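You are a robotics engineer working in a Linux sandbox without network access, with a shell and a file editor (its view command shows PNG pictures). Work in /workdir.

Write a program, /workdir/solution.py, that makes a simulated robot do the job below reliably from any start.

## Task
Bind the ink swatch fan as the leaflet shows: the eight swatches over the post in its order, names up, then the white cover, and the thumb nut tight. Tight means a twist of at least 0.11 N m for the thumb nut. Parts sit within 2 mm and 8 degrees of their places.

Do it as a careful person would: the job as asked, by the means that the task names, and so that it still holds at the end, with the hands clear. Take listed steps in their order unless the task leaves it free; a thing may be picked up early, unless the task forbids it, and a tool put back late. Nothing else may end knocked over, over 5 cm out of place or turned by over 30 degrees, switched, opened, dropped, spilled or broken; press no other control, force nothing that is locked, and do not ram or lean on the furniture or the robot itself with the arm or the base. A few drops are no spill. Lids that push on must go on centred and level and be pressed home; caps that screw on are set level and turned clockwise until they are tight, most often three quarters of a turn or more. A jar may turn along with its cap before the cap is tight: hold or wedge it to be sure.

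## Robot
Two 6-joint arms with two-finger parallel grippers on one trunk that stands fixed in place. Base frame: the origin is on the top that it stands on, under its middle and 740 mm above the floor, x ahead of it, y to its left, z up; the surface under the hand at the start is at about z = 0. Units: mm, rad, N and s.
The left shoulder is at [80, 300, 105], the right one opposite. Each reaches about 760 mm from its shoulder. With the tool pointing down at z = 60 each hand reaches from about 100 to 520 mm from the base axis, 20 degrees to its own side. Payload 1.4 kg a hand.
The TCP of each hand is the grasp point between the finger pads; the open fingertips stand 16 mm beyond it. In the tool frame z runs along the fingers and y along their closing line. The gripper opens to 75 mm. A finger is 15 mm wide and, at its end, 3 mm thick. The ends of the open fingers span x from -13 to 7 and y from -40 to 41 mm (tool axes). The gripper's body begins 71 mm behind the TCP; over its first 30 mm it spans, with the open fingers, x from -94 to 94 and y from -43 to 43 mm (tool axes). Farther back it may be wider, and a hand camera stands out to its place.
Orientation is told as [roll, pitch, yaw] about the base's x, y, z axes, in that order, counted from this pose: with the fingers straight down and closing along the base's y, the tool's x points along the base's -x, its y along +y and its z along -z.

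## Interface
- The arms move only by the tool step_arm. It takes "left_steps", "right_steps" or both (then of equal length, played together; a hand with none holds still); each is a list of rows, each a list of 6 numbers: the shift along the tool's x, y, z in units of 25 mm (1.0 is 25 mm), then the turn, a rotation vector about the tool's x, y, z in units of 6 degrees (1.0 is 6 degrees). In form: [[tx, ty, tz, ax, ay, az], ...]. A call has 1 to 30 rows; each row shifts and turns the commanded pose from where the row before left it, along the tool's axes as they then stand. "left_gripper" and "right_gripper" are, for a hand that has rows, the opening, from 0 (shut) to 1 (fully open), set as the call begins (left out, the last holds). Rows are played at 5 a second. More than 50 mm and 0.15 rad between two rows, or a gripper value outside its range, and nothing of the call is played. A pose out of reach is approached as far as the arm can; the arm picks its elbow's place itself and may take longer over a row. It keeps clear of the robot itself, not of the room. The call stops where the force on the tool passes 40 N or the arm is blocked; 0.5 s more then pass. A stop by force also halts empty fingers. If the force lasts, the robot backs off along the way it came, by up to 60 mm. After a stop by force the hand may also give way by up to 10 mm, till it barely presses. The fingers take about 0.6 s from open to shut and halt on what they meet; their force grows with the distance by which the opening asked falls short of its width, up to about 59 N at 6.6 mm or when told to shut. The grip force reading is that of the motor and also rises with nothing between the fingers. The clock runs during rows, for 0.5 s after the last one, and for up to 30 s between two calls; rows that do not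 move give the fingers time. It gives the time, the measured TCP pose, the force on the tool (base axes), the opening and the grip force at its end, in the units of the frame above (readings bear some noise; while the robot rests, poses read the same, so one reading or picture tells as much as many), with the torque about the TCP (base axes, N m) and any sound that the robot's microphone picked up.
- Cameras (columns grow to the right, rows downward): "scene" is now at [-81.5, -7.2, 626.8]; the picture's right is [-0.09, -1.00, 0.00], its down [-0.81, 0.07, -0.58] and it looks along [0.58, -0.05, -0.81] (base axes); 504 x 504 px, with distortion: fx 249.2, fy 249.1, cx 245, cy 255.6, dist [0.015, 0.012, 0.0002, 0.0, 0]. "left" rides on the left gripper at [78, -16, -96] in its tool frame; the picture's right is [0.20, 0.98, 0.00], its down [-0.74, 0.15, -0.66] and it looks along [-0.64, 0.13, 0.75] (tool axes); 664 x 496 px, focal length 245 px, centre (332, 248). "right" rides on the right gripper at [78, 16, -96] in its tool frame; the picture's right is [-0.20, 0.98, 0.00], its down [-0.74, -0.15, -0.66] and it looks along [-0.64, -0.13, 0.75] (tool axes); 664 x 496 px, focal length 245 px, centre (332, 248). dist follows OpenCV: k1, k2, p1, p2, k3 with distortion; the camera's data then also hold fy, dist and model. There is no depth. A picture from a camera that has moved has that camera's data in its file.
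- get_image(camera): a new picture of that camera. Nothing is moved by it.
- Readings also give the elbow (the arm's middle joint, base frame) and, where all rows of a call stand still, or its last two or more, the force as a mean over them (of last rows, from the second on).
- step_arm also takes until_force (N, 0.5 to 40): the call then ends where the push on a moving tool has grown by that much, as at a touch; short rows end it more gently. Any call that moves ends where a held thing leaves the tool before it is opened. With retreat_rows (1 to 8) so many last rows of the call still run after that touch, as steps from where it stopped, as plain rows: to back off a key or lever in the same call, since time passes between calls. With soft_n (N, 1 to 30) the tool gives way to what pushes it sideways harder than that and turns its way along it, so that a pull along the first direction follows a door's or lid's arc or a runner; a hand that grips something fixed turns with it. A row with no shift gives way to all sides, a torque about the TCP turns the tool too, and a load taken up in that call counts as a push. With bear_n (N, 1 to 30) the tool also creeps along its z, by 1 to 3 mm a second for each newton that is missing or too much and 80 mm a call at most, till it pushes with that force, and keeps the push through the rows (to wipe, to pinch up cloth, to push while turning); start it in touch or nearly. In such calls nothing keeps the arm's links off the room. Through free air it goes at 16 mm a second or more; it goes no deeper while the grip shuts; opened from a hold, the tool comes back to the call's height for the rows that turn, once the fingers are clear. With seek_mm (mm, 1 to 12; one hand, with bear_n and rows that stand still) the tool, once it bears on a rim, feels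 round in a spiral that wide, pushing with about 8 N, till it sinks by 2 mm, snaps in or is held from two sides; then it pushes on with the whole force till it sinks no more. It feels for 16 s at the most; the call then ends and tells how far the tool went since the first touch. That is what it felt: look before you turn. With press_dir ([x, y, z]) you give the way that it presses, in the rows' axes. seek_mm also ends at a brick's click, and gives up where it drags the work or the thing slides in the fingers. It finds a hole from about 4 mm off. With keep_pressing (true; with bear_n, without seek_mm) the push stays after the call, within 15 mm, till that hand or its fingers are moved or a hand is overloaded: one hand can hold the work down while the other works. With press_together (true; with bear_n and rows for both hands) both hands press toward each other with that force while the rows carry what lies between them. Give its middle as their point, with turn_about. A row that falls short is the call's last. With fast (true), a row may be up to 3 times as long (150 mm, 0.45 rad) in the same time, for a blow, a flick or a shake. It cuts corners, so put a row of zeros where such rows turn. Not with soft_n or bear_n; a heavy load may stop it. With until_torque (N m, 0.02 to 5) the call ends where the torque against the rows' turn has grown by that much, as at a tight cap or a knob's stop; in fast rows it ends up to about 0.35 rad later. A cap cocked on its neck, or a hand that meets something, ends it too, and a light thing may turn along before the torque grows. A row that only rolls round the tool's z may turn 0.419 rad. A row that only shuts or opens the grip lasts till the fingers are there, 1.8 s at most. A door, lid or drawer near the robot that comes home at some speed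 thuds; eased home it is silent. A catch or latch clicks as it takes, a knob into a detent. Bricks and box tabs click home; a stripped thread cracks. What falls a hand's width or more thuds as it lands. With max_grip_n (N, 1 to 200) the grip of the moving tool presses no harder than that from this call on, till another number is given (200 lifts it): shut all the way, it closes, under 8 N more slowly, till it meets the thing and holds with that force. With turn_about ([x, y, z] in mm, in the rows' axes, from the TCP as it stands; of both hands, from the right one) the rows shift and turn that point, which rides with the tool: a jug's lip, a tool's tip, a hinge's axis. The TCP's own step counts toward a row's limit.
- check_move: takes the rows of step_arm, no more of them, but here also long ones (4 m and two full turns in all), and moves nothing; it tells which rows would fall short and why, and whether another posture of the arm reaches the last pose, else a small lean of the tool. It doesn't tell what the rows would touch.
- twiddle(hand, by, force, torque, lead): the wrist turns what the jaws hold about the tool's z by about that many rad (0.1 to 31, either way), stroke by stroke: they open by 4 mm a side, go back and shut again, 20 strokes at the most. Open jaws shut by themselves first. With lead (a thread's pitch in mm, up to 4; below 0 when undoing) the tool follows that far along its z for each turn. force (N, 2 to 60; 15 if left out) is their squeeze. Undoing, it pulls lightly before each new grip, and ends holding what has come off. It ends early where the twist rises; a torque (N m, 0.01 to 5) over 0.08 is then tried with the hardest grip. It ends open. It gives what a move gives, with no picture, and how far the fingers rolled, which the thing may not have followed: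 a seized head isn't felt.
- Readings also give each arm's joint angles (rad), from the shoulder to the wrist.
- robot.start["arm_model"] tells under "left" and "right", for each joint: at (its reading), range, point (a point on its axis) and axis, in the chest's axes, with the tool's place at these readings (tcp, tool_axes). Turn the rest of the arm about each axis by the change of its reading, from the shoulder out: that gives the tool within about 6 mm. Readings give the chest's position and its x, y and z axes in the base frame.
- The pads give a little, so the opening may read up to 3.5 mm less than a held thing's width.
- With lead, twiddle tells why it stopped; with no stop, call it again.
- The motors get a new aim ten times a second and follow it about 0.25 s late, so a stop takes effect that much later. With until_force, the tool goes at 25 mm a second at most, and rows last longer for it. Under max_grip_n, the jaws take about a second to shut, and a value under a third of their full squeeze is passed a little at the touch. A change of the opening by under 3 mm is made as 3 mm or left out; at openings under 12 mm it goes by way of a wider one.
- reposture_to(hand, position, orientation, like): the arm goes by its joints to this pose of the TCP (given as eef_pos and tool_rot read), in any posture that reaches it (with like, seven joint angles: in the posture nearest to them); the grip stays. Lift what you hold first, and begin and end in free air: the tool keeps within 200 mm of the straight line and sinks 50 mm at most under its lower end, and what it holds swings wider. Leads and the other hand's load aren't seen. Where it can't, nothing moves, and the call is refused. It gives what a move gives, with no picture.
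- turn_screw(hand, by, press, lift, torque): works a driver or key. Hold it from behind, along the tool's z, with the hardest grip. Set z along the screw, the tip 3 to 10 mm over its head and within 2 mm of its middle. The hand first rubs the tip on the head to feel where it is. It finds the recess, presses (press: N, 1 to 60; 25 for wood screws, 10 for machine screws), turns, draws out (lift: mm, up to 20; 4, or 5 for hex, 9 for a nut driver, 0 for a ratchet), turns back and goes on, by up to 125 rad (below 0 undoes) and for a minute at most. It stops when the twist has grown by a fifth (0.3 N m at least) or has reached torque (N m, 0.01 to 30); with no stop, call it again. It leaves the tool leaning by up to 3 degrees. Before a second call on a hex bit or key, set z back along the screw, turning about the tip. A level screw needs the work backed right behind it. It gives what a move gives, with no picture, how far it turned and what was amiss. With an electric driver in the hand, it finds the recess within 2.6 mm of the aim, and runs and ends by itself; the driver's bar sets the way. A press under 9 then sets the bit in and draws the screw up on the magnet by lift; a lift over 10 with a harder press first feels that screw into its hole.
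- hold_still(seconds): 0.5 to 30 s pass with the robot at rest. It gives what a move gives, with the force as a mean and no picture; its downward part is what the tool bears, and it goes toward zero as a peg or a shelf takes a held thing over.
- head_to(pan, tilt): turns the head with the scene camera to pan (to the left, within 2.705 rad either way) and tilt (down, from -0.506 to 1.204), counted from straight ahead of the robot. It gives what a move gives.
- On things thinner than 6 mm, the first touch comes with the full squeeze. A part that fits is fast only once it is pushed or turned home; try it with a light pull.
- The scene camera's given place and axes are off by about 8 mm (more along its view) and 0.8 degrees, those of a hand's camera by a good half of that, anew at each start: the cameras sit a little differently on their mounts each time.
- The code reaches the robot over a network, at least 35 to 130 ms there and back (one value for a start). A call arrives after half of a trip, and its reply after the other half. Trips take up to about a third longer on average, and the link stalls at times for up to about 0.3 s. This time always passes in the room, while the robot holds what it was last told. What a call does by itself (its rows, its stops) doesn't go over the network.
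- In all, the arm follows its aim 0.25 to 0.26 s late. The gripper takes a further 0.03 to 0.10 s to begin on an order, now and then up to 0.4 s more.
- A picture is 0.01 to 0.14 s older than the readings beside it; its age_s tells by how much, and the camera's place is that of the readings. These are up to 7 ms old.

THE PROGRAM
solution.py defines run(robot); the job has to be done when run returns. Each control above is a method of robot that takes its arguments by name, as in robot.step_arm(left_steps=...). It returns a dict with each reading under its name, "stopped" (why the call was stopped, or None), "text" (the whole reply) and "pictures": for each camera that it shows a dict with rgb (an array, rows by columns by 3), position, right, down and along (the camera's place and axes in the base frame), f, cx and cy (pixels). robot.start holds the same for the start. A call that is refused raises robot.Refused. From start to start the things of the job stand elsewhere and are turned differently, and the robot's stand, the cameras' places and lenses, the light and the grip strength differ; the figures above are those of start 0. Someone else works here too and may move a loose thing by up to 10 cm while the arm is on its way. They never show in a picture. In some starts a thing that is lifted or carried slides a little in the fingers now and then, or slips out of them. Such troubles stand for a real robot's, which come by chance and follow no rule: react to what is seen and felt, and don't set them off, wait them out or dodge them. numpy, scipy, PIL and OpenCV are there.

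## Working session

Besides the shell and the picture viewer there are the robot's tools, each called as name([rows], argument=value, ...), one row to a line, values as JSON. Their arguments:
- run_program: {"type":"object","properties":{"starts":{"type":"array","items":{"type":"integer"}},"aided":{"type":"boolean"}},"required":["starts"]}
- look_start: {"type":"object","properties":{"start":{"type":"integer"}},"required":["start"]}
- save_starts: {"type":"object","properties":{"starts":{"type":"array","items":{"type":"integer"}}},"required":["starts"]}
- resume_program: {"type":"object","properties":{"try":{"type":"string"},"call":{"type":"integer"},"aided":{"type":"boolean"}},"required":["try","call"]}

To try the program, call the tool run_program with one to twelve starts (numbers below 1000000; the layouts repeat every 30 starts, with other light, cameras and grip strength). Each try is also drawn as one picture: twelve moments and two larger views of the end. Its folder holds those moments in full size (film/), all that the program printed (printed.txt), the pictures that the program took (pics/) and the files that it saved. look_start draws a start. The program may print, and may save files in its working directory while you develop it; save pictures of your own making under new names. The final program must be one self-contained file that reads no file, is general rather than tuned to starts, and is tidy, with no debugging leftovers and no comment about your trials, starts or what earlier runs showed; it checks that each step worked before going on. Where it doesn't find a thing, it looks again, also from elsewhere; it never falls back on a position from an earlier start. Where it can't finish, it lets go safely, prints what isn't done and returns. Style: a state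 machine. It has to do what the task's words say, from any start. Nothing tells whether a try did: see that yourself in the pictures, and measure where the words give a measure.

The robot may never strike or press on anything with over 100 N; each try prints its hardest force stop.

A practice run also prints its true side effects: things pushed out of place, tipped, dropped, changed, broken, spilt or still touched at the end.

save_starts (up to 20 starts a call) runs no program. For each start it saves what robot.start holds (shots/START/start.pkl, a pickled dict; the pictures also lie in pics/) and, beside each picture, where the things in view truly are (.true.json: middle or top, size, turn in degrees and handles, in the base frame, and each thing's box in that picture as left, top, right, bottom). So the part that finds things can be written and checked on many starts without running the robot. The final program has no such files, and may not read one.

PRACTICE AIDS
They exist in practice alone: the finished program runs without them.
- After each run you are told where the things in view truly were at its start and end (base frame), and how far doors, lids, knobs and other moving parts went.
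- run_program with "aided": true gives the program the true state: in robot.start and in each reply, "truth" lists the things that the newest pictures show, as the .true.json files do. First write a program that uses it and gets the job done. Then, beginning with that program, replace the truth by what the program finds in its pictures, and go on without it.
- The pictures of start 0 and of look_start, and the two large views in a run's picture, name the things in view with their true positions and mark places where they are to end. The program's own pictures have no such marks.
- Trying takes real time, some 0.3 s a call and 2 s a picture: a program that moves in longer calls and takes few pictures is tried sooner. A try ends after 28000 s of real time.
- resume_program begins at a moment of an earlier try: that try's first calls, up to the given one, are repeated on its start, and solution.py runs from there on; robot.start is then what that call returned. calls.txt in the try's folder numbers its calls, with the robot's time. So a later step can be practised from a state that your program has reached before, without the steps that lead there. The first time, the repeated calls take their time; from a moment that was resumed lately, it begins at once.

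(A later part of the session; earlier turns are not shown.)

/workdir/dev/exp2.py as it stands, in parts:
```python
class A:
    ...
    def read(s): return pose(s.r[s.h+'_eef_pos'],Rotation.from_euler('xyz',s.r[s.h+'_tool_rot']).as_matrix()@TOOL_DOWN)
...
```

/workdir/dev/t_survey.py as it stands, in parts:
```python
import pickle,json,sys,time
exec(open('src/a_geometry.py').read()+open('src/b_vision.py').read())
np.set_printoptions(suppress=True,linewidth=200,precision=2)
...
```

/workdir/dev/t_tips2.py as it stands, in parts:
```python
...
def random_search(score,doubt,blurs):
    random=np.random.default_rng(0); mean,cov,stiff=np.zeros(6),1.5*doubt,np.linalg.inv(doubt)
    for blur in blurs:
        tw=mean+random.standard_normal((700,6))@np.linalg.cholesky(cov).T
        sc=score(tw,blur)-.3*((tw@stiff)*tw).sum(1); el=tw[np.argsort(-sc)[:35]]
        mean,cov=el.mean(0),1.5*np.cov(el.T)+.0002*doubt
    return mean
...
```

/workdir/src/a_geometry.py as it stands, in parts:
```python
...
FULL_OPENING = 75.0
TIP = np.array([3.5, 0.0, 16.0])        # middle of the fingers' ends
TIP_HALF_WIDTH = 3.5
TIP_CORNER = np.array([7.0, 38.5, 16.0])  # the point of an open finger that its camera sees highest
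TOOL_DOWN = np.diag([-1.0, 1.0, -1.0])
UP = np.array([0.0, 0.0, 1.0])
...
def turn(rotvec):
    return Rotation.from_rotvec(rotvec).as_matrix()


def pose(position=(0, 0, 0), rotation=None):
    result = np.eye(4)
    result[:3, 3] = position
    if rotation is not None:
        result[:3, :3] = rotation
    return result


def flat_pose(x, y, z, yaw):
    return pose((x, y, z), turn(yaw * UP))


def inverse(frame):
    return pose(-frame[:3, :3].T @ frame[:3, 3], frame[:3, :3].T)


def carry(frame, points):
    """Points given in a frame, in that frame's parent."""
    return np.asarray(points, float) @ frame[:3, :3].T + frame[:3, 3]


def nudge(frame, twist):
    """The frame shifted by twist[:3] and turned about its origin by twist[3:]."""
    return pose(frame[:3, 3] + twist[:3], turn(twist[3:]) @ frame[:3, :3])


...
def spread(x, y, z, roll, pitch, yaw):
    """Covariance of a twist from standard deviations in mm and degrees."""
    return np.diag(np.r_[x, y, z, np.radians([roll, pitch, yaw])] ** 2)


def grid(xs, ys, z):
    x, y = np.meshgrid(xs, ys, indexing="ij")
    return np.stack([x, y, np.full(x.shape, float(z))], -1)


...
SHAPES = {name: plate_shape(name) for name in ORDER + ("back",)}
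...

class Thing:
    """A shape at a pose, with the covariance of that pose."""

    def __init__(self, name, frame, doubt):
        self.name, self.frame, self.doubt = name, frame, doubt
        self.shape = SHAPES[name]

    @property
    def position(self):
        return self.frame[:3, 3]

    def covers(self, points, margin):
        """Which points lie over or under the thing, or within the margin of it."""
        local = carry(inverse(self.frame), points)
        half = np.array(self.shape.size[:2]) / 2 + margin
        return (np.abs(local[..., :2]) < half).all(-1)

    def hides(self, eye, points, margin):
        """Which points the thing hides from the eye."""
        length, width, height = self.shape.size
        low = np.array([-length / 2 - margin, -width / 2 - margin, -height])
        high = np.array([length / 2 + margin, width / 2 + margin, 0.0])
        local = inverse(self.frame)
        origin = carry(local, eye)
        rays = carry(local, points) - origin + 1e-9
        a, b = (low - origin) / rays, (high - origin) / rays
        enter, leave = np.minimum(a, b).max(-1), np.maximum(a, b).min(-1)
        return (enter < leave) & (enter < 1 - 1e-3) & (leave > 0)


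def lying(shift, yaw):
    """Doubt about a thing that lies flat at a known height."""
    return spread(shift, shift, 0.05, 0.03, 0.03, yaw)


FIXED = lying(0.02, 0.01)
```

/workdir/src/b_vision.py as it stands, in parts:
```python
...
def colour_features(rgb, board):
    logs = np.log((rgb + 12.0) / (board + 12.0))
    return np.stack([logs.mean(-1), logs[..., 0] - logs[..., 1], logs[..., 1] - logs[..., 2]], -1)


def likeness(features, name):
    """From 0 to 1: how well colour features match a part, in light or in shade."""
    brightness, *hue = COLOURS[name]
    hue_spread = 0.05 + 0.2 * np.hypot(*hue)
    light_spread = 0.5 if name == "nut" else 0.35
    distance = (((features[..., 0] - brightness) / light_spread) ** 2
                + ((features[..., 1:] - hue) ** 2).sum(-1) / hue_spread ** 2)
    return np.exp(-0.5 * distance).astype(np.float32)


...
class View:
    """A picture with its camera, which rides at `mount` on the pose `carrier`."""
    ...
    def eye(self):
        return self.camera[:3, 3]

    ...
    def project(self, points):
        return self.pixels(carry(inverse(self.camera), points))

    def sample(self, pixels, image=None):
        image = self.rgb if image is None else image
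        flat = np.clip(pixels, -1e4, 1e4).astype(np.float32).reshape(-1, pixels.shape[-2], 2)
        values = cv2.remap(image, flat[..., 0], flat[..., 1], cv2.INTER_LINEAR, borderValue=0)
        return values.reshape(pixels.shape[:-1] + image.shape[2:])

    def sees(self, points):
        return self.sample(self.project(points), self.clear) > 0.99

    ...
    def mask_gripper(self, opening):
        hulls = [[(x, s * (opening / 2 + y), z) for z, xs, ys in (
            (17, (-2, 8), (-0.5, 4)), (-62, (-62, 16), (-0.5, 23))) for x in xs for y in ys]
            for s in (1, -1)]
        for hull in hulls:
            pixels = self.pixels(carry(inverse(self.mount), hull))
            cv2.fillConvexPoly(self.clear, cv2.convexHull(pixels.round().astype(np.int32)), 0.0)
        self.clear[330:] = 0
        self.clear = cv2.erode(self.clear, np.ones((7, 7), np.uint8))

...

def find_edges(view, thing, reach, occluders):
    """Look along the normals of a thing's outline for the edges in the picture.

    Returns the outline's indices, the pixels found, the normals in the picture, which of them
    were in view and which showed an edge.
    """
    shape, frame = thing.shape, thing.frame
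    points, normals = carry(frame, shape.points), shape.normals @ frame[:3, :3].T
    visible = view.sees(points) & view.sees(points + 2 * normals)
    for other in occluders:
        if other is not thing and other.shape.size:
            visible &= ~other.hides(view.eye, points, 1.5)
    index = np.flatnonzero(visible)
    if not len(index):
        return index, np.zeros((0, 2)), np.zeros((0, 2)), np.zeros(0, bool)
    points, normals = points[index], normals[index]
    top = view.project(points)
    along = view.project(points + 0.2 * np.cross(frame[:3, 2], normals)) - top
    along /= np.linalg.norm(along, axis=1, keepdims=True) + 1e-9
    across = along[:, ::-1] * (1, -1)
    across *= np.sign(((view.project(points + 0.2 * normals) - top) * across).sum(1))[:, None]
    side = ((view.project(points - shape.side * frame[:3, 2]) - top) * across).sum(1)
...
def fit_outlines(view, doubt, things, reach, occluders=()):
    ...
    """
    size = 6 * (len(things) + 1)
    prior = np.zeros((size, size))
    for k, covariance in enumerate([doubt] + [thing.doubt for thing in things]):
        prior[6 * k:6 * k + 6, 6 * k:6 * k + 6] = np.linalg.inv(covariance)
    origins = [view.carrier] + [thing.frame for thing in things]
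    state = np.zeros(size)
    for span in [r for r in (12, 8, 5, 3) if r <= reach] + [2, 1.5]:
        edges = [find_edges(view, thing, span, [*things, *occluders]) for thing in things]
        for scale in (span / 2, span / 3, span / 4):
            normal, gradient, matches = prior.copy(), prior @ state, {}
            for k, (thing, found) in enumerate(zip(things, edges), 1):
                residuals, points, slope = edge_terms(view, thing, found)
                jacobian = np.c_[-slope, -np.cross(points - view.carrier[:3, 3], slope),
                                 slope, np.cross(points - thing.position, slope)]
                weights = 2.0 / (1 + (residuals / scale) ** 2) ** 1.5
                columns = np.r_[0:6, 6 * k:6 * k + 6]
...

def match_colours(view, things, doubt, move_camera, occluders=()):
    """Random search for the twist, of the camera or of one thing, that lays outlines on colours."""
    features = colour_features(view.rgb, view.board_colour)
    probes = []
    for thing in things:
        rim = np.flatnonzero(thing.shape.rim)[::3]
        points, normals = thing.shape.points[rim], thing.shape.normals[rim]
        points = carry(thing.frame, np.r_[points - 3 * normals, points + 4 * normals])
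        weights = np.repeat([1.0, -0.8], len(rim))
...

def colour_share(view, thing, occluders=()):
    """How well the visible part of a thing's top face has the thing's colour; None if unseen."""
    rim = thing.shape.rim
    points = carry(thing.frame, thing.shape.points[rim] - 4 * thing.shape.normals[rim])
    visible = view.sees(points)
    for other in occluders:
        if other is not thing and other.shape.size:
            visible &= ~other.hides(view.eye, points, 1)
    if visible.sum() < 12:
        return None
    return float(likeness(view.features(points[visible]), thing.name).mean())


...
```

View /workdir/view/t.png

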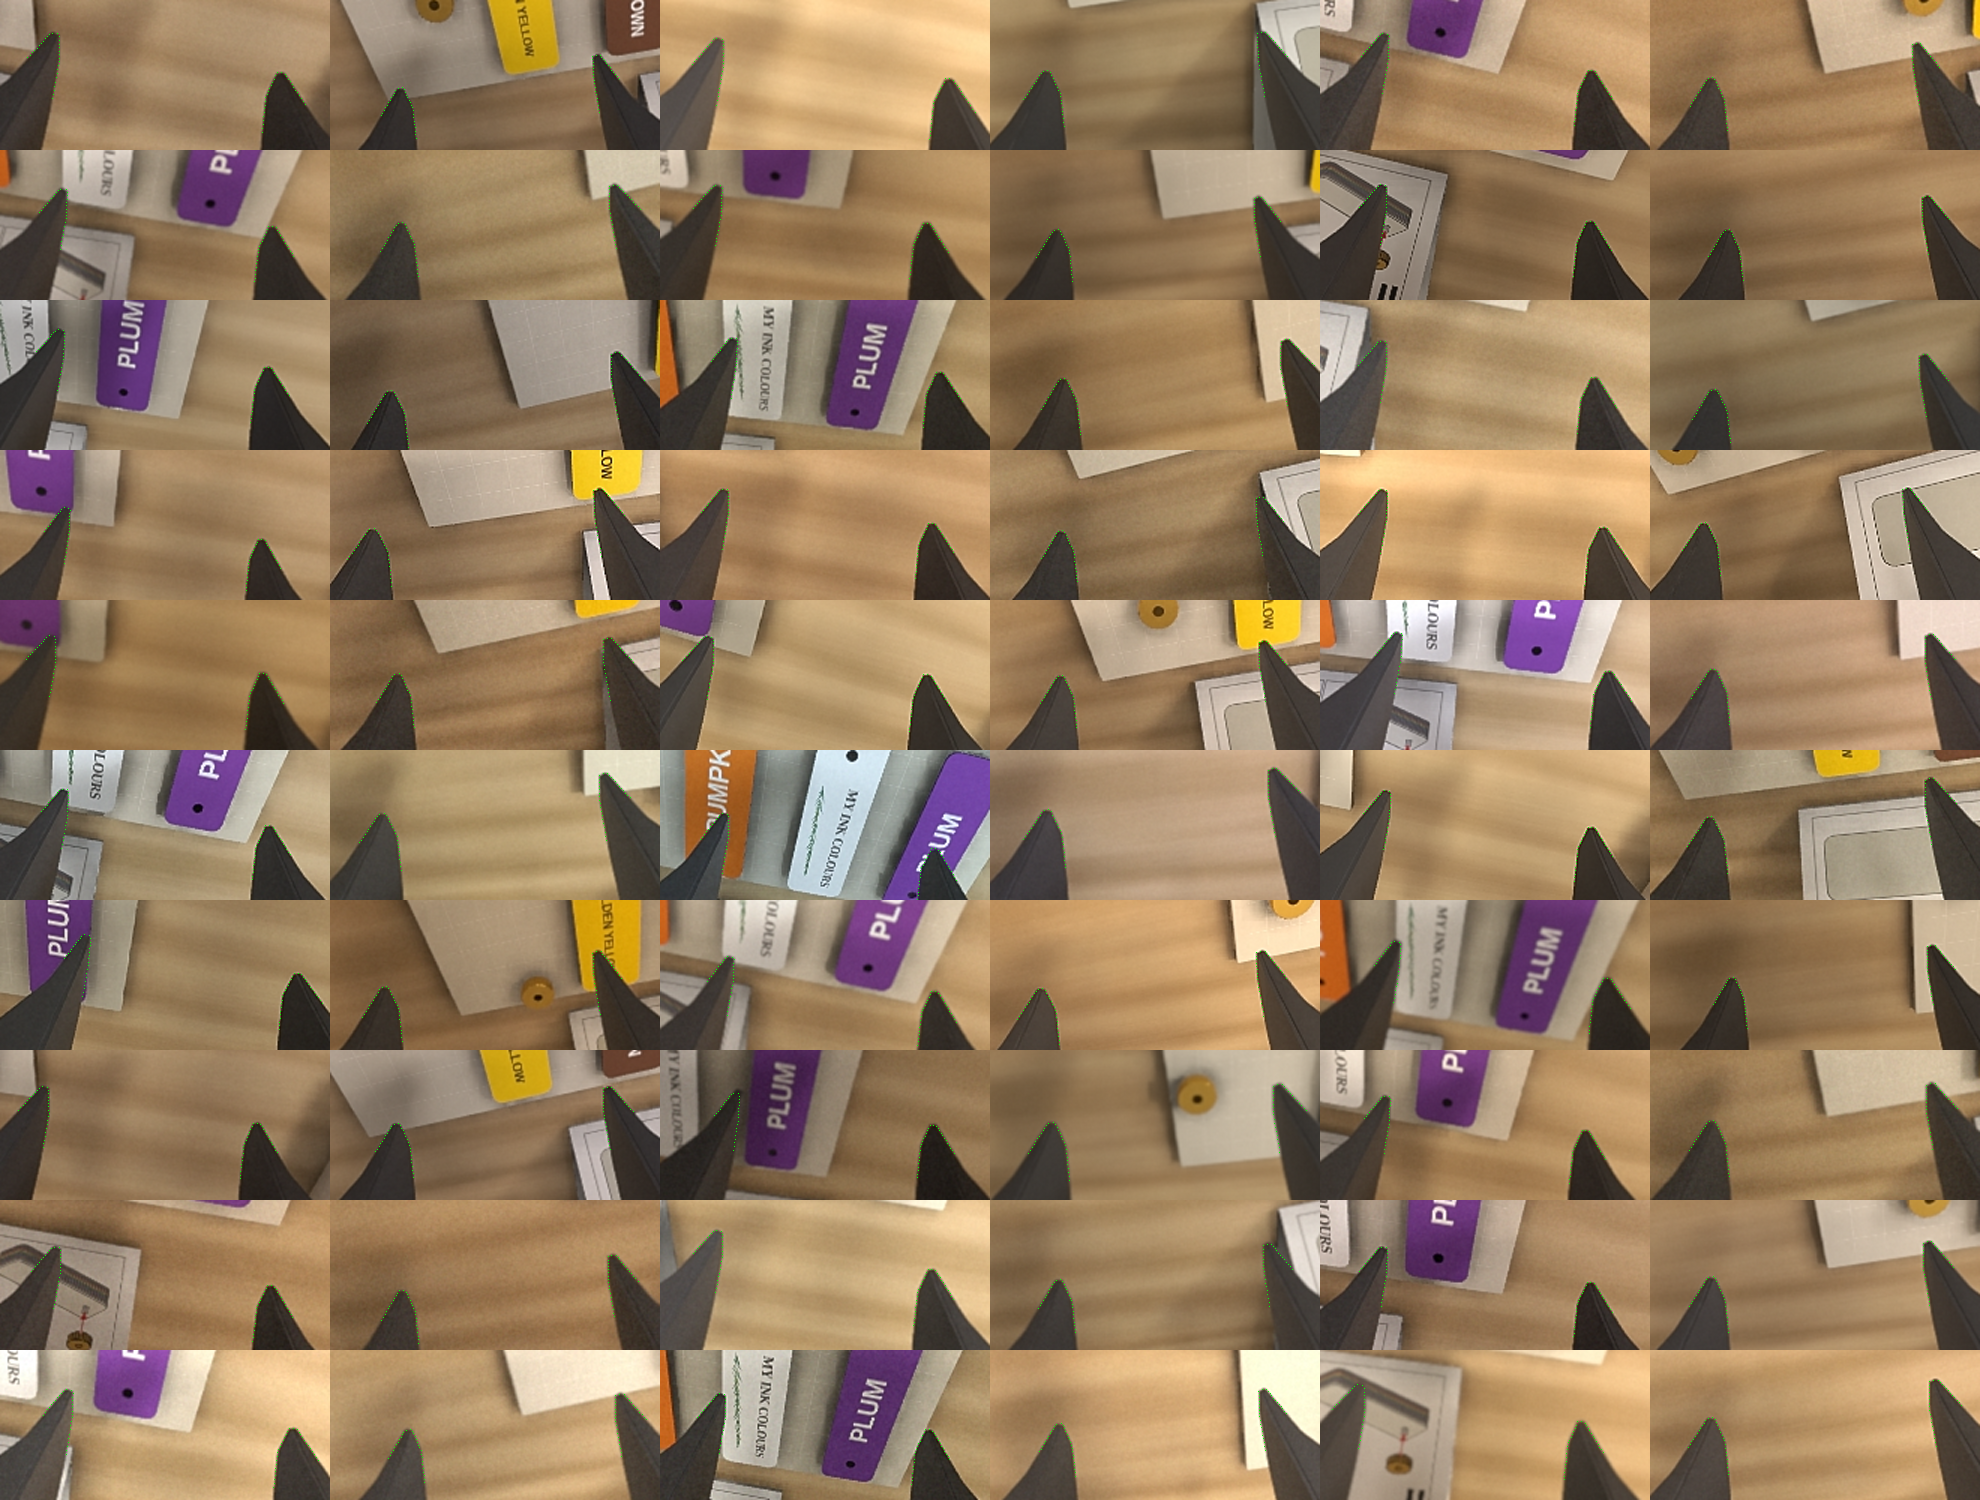

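```bash
cd /workdir; python3 - <<'E'
import re
a=open('src/a_geometry.py').read()
a=a.replace('''TIP = np.array([3.5, 0.0, 16.0])        # middle of the fingers' ends
TIP_HALF_WIDTH = 3.5
TIP_CORNER = np.array([7.0, 38.5, 16.0])  # the point of an open finger that its camera sees highest
''','''TIP = np.array([1.5, 0.0, 16.0])        # middle of the fingers' ends
TIP_HALF_WIDTH = 5.5
FINGER_RIM = np.array([(6.4, 43.4, 0), (6.9, 40.1, 16), (7, 37.5, 16), (-4.2, 37.5, 16),
                       (-13.5, 37.5, 6)])   # an open finger's outline, as its camera sees it
''')
a=a[:a.index('class Thing:')]+'''class Thing:
    """A shape at a pose, with the covariance of that pose."""

    def __init__(self, name, frame, doubt, hole_known=False):
        self.name, self.frame, self.doubt, self.hole_known = name, frame, doubt, hole_known
        self.shape = SHAPES[name]

    @property
    def position(self):
        return self.frame[:3, 3]

    def at(self, frame, doubt=None):
        """A copy at another pose."""
        return Thing(self.name, frame, self.doubt if doubt is None else doubt, self.hole_known)

    def covers(self, points, margin):
        """Which points lie over or under the thing, or within the margin of it."""
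        local = carry(inverse(self.frame), points)
        half = np.array(self.shape.size[:2]) / 2 + margin
        return (np.abs(local[..., :2]) < half).all(-1)

    def hides(self, eye, points, margin):
        """Which points the thing hides from the eye."""
        length, width, height = self.shape.size
        low = np.array([-length / 2 - margin, -width / 2 - margin, -height])
        high = np.array([length / 2 + margin, width / 2 + margin, 0.0])
        local = inverse(self.frame)
        origin = carry(local, eye)
        rays = carry(local, points) - origin + 1e-9
        a, b = (low - origin) / rays, (high - origin) / rays
        enter, leave = np.minimum(a, b).max(-1), np.maximum(a, b).min(-1)
        return (enter < leave) & (enter < 1 - 1e-3) & (leave > 0)


def lying(shift, yaw):
    """Doubt about a thing that lies flat at a known height."""
    return spread(shift, shift, 0.05, 0.03, 0.03, yaw)


def floating(shift, angle):
    return spread(shift, shift, shift, angle, angle, angle)


FIXED = lying(0.02, 0.01)
HALF_TURN = flat_pose(0, 0, 0, np.pi)
'''
open('src/a_geometry.py','w').write(a)

b=open('src/b_vision.py').read()
b=b.replace('''    hue_spread = 0.05 + 0.2 * np.hypot(*hue)
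''','''    hue_spread = 0.2 if name == "back" else 0.05 + 0.2 * np.hypot(*hue)
''')
b=b.replace('''    def sample(self, pixels, image=None):''','''    def project_nudged(self, points, twists):
        """Pixels of the points for each of many twists of the carrier."""
        pivot = self.carrier[:3, 3]
        return self.project((points - pivot - twists[:, None, :3]) @ turn(twists[:, 3:]) + pivot)

    def sample(self, pixels, image=None):''')
b=b.replace('''            (17, (-2, 8), (-0.5, 4)), (-62, (-62, 16), (-0.5, 23))) for x in xs for y in ys]''','''            (16, (-4, 7), (0, 3)), (-62, (-70, 12), (0, 23))) for x in xs for y in ys]''')
i,j=b.index('def match_colours'),b.index('def colour_share')
b=b[:i]+'''def random_search(score, doubt, blurs):
    """The twist with the best score within a doubt, sought in ever sharper pictures."""
    random = np.random.default_rng(0)
    mean, covariance, stiffness = np.zeros(6), 1.5 * doubt, np.linalg.inv(doubt)
    for blur in blurs:
        twists = mean + random.standard_normal((700, 6)) @ np.linalg.cholesky(covariance).T
        scores = score(twists, blur) - 0.3 * ((twists @ stiffness) * twists).sum(1)
        elite = twists[np.argsort(-scores)[:35]]
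        mean, covariance = elite.mean(0), 1.5 * np.cov(elite.T) + 0.0002 * doubt
    return mean


def match_colours(view, things, doubt, move_camera, occluders=()):
    """Move the camera, or else the one thing, so that outlines enclose their colours."""
    features = colour_features(view.rgb, view.board_colour)
    probes = []
    for thing in things:
        rim = np.flatnonzero(thing.shape.rim)[::3]
        points, normals = thing.shape.points[rim], thing.shape.normals[rim]
        points = carry(thing.frame, np.r_[points - 3 * normals, points + 4 * normals])
        weights = np.repeat([1.0, -0.8], len(rim)) * ~hidden(view, points, thing, occluders, 2)
        probes.append((points, weights, likeness(features, thing.name) * view.clear))

    def pixels(points, twists):
        if move_camera:
            return view.project_nudged(points, twists)
        pivot = things[0].position
        return view.project((points - pivot) @ turn(-twists[:, 3:]) + pivot + twists[:, None, :3])

    def score(twists, blur):
        return sum(view.sample(pixels(points, twists), cv2.GaussianBlur(image, (0, 0), blur)) @ weights
                   for points, weights, image in probes)

    twist = random_search(score, doubt, (7, 5, 4, 3, 2, 1.5, 1))
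    if move_camera:
        view.carrier = nudge(view.carrier, twist)
    else:
        things[0].frame = nudge(things[0].frame, twist)


def measure_mount(picture, mount):
    """A hand camera's true place on its gripper, from where it sees the open fingertips."""
    view = View(picture, pose(TIP), pose(-TIP) @ mount)
    points, normals = [], []
    for side in (1, -1):
        rim = FINGER_RIM * (1, side, 1)
        for start, end in zip(rim, rim[1:]):
            count = int(np.linalg.norm(end - start) / 0.7)
            points.append(start + (np.arange(count)[:, None] + 0.5) / count * (end - start))
            normal = side * (view.project(end) - view.project(start))[::-1] * (-1, 1)
            normals.append(np.tile(normal / np.linalg.norm(normal), (count, 1)))
    points, normals = np.vstack(points), np.vstack(normals)
    brightness = view.rgb.max(2)
    finger_level = np.percentile(brightness[255:300, 190:470], 25)

    def score(twists, blur):
        pixels, step = view.project_nudged(points, twists), max(blur, 1.0)
        soft = cv2.GaussianBlur(view.rgb, (0, 0), blur)
        inner, outer = (view.sample(pixels + s * step * normals, soft) for s in (-1, 1))
        level = view.sample(pixels - (step + 1) * normals, brightness) / finger_level
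        contrast = np.sqrt(np.linalg.norm(outer - inner, axis=2)) * (outer.max(2) > inner.max(2))
        return (contrast / (1 + (level / 2.5) ** 4)).sum(1) / 3

    twist = random_search(score, floating(5, 0.4), (4, 3, 2.5, 2, 1.5, 1, 0.7, 0.5, 0.5))
    return nudge(view.carrier, twist) @ view.mount


'''+b[j:]
b=b.replace('''    visible = view.sees(points) & view.sees(points + 2 * normals)
    for other in occluders:
        if other is not thing and other.shape.size:
            visible &= ~other.hides(view.eye, points, 1.5)
    index = np.flatnonzero(visible)
''','''    index = np.flatnonzero(view.sees(points) & view.sees(points + 2 * normals)
                           & ~hidden(view, points, thing, occluders, 1.5))
''')
b=b.replace('''    visible = view.sees(points)
    for other in occluders:
        if other is not thing and other.shape.size:
            visible &= ~other.hides(view.eye, points, 1)
''','''    visible = view.sees(points) & ~hidden(view, points, thing, occluders, 1)
''')
b=b.replace('''def find_edges(''','''def hidden(view, points, owner, occluders, margin):
    """Which points of a thing are hidden by other things."""
    result = np.zeros(points.shape[:-1], bool)
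    for other in occluders:
        if other.name != owner.name and other.shape.size:
            result |= other.hides(view.eye, points, margin)
    return result


def find_edges(''')
b=b.replace("[*things, *occluders]","occluders")
open('src/b_vision.py','w').write(b)
E
cat > dev/t_scene.py <<'E'
import pickle,json,sys,time
exec(open('src/a_geometry.py').read()+open('src/b_vision.py').read())
np.set_printoptions(suppress=True,linewidth=200,precision=2)
ims=[]
for s in (0,1,11,25,16,28):
    st=pickle.load(open(f'shots/{s}/start.pkl','rb')); T={t['name']:t for t in json.load(open(f'shots/{s}/pics/000_scene.true.json'))['things']}
    v=View(st['pictures']['scene']); b=T['fan back cover']['centre']
    g=grid(b[0]+np.arange(170,-170,-1.),b[1]+np.arange(340,-340,-1.),19); ims.append(v.sample(v.project(g)))
    def col(dx,dy): return np.median(v.sample(v.project(grid(b[0]+dx+np.arange(-50,50,3.),b[1]+dy+np.array([-14,14.]),21).reshape(-1,3))),0)
    print(s,'board',col(-80,0),'grey',col(-68,195),'cover',col(68,195),'yellow',col(68,-195),'brown',col(68,-125),'orange',col(68,125))
cv2.imwrite('view/t.png',np.vstack([np.hstack(ims[i:i+2]) for i in(0,2,4)])[...,::-1].astype(np.uint8))
E
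python3 dev/t_scene.py; python3 dev/t_survey.py
```

```text
0 board [254.57 254.48 253.64] grey [243.84 224.51 216.51] cover [255.   254.27 250.29] yellow [253.68 229.03  81.7 ] brown [179.22 127.73  98.65] orange [246.95 153.98  72.51]
1 board [210.2  194.01 167.98] grey [136.01 125.9  114.24] cover [172.2  162.33 147.25] yellow [215.85 178.21  51.35] brown [117.42  86.73  65.16] orange [191.68 121.56  77.42]
11 board [238.2  210.41 175.94] grey [183.7  161.64 133.36] cover [214.5  185.83 154.74] yellow [214.89 173.71  61.48] brown [151.85 115.96  89.57] orange [193.32 154.15 120.88]
25 board [201.31 186.01 163.02] grey [171.52 166.82 159.03] cover [214.98 210.31 200.58] yellow [208.51 178.    79.61] brown [111.19  85.82  66.76] orange [206.81 124.59  62.23]
16 board [189.42 187.35 175.88] grey [146.42 151.95 154.24] cover [161.55 164.97 165.96] yellow [186.43 163.41  57.88] brown [82.16 63.71 51.12] orange [156.18  98.19  64.38]
28 board [188.12 174.04 151.63] grey [166.03 164.86 158.22] cover [184.79 179.27 168.33] yellow [168.44 149.52  71.54] brown [117.59  94.86  75.09] orange [181.   104.32  53.88]
0 back 0.54 red 0.77/0.37 ora 0.82/0.37 yel 0.66/-0.05 gre 0.70/0.24 blu 0.64/0.19 pur 0.75/-0.01 bro 0.63/0.30 cov 0.69/0.00 gre 0.37/0.00 BAD229 nut 0.59 1.4
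1 back 0.73 red 0.82/0.46 ora 0.85/0.41 yel 0.71/0.02 gre 0.84/0.24 blu 0.86/0.23 pur 0.86/-0.03 bro 0.88/0.33 cov 0.75/0.08 gre 0.72/0.16 nut 0.71 1.3
2 back 0.73 red 0.76/0.43 ora 0.81/0.24 yel 0.61/-0.05 gre 0.81/0.24 blu 0.82/0.26 pur 0.80/-0.02 bro 0.85/0.33 cov 0.77/0.09 gre 0.68/0.18 nut 0.76 1.4
3 back 0.63 red 0.78/0.50 ora 0.82/0.28 yel 0.65/-0.09 gre 0.80/0.29 blu 0.82/0.25 pur 0.81/-0.02 bro 0.89/0.32 cov 0.78/0.10 gre 0.74/0.17 nut 0.69 1.4
4 back 0.76 red 0.76/0.39 ora 0.81/0.24 yel 0.71/-0.00 gre 0.80/0.19 blu 0.85/0.19 pur 0.77/-0.00 bro 0.87/0.25 cov 0.78/0.06 gre 0.64/0.15 nut 0.70 1.4
5 back 0.59 red 0.67/0.26 ora 0.73/0.24 yel 0.66/-0.12 gre 0.50/-0.10 BAD9 blu 0.76/0.14 pur 0.74/-0.01 bro 0.82/0.31 cov 0.83/0.06 gre 0.68/0.15 nut 0.65 1.4
6 back 0.72 red 0.62/0.24 ora 0.65/0.12 yel 0.54/0.04 gre 0.66/0.11 BAD9 blu 0.74/0.17 pur 0.66/-0.01 BAD9 bro 0.76/0.25 cov 0.67/0.07 gre 0.61/0.17 nut 0.70 1.4
7 back 0.65 red 0.67/0.23 ora 0.72/0.18 yel 0.62/0.18 gre 0.68/0.14 blu 0.76/0.16 pur 0.58/0.02 bro 0.83/0.25 cov 0.68/0.07 gre 0.67/0.19 nut 0.71 1.4
8 back 0.74 red 0.78/0.44 ora 0.80/0.25 yel 0.68/0.03 gre 0.83/0.23 blu 0.82/0.24 pur 0.87/-0.01 bro 0.86/0.31 cov 0.76/0.08 gre 0.69/0.18 nut 0.71 BAD9 1.4
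9 back 0.52 red 0.75/0.22 ora 0.78/0.17 yel 0.71/-0.02 gre 0.80/0.19 blu 0.84/0.24 pur 0.81/0.01 bro 0.82/0.30 cov 0.71/0.08 gre 0.67/0.16 nut 0.65 1.4
10 back 0.70 red 0.75/0.33 ora 0.82/0.27 yel 0.69/-0.11 gre 0.80/0.24 blu 0.82/0.26 pur 0.82/-0.03 bro 0.87/0.32 cov 0.75/0.10 gre 0.72/0.18 nut 0.70 1.4
11 back 0.59 red 0.76/0.43 ora 0.75/0.22 yel 0.59/-0.01 gre 0.74/0.27 blu 0.81/0.19 pur 0.79/0.01 BAD9 bro 0.86/0.34 cov 0.73/0.12 gre 0.71/0.19 nut 0.74 1.4
12 back 0.64 red 0.88/0.62 ora 0.85/0.41 yel 0.67/-0.10 gre 0.90/0.33 blu 0.92/0.27 pur 0.90/-0.02 bro 0.93/0.31 cov 0.79/0.07 gre 0.71/0.23 nut 0.80 1.4
13 back 0.57 red 0.74/0.30 ora 0.82/0.27 yel 0.67/-0.09 gre 0.81/0.22 blu 0.80/0.25 pur 0.83/0.01 bro 0.85/0.30 cov 0.76/0.06 gre 0.70/0.18 nut 0.69 1.4
14 back 0.57 red 0.64/0.22 ora 0.65/0.15 yel 0.59/0.08 gre 0.70/0.15 blu 0.75/0.09 pur 0.73/0.02 bro 0.82/0.26 cov 0.65/0.09 gre 0.61/0.17 nut 0.56 1.4
15 back 0.61 red 0.81/0.50 ora 0.82/0.35 yel 0.74/-0.04 gre 0.87/0.35 blu 0.89/0.29 pur 0.91/-0.03 bro 0.91/0.42 cov 0.70/0.10 gre 0.69/0.17 nut 0.60 1.4
16 back 0.60 red 0.55/0.15 ora 0.59/0.20 yel 0.54/0.04 gre 0.63/0.14 blu 0.70/0.11 pur 0.62/-0.09 bro 0.74/0.19 cov 0.65/0.07 gre 0.61/0.15 nut 0.56 1.4
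17 back 0.49 red 0.63/0.36 ora 0.72/0.16 yel 0.58/0.08 gre 0.71/0.12 blu 0.70/0.08 pur 0.71/0.04 BAD9 bro 0.74/0.30 cov 0.76/0.05 gre 0.70/0.16 nut 0.65 BAD11 1.4
18 back 0.68 red 0.80/0.29 ora 0.81/0.13 yel 0.68/-0.08 gre 0.81/0.22 blu 0.86/0.23 pur 0.79/-0.02 bro 0.84/0.38 cov 0.76/0.10 gre 0.63/0.22 nut 0.67 1.4
19 back 0.53 red 0.70/0.30 ora 0.69/0.23 yel 0.67/0.15 gre 0.75/0.18 blu 0.79/0.20 pur 0.77/-0.01 bro 0.84/0.25 cov 0.69/0.06 gre 0.64/0.13 nut 0.62 1.4
20 back 0.74 red 0.77/0.45 ora 0.83/0.34 yel 0.66/-0.08 gre 0.83/0.26 blu 0.80/0.15 pur 0.74/-0.02 bro 0.87/0.34 cov 0.71/0.08 gre 0.72/0.21 nut 0.69 1.5
21 back 0.59 red 0.85/0.61 ora 0.80/0.37 yel 0.71/-0.15 gre 0.86/0.35 blu 0.89/0.30 pur 0.86/-0.00 bro 0.90/0.34 cov 0.80/0.13 gre 0.67/0.22 nut 0.80 1.5
22 back 0.79 red 0.82/0.58 ora 0.85/0.39 yel 0.76/-0.07 gre 0.84/0.25 blu 0.89/0.28 pur 0.86/-0.05 bro 0.89/0.29 cov 0.75/0.06 gre 0.60/0.17 nut 0.74 BAD9 1.4
23 back 0.74 red 0.77/0.45 ora 0.80/0.18 yel 0.60/-0.09 gre 0.79/0.25 blu 0.83/0.27 pur 0.80/-0.02 bro 0.88/0.35 cov 0.75/0.10 gre 0.69/0.19 nut 0.73 1.4
24 back 0.73 red 0.88/0.57 ora 0.83/0.38 yel 0.66/-0.03 gre 0.68/-0.05 blu 0.94/0.30 pur 0.89/-0.01 bro 0.93/0.33 cov 0.69/0.06 gre 0.69/0.18 nut 0.87 1.5
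25 back 0.67 red 0.80/0.44 ora 0.83/0.30 yel 0.67/-0.11 gre 0.64/-0.14 blu 0.84/0.22 pur 0.87/-0.01 bro 0.87/0.31 cov 0.78/0.07 gre 0.73/0.16 nut 0.76 1.4
26 back 0.75 red 0.76/0.37 ora 0.78/0.24 yel 0.69/0.01 gre 0.77/0.23 blu 0.84/0.18 pur 0.77/0.02 bro 0.85/0.30 cov 0.76/0.07 gre 0.63/0.16 nut 0.68 1.4
27 back 0.77 red 0.77/0.31 ora 0.82/0.27 yel 0.71/0.00 gre 0.87/0.21 blu 0.83/0.20 pur 0.83/-0.06 bro 0.88/0.22 cov 0.69/0.09 gre 0.62/0.18 nut 0.68 1.4
28 back 0.56 red 0.54/0.14 ora 0.60/0.07 yel 0.56/0.16 gre 0.57/0.05 blu 0.65/0.07 pur 0.48/0.03 bro 0.76/0.23 cov 0.69/0.07 gre 0.64/0.18 nut 0.59 1.5
29 back 0.71 red 0.92/0.55 ora 0.84/0.33 yel 0.68/-0.01 gre 0.67/-0.09 blu 0.93/0.26 pur 0.92/-0.02 bro 0.93/0.30 cov 0.75/0.10 gre 0.71/0.21 nut 0.70 1.4
```

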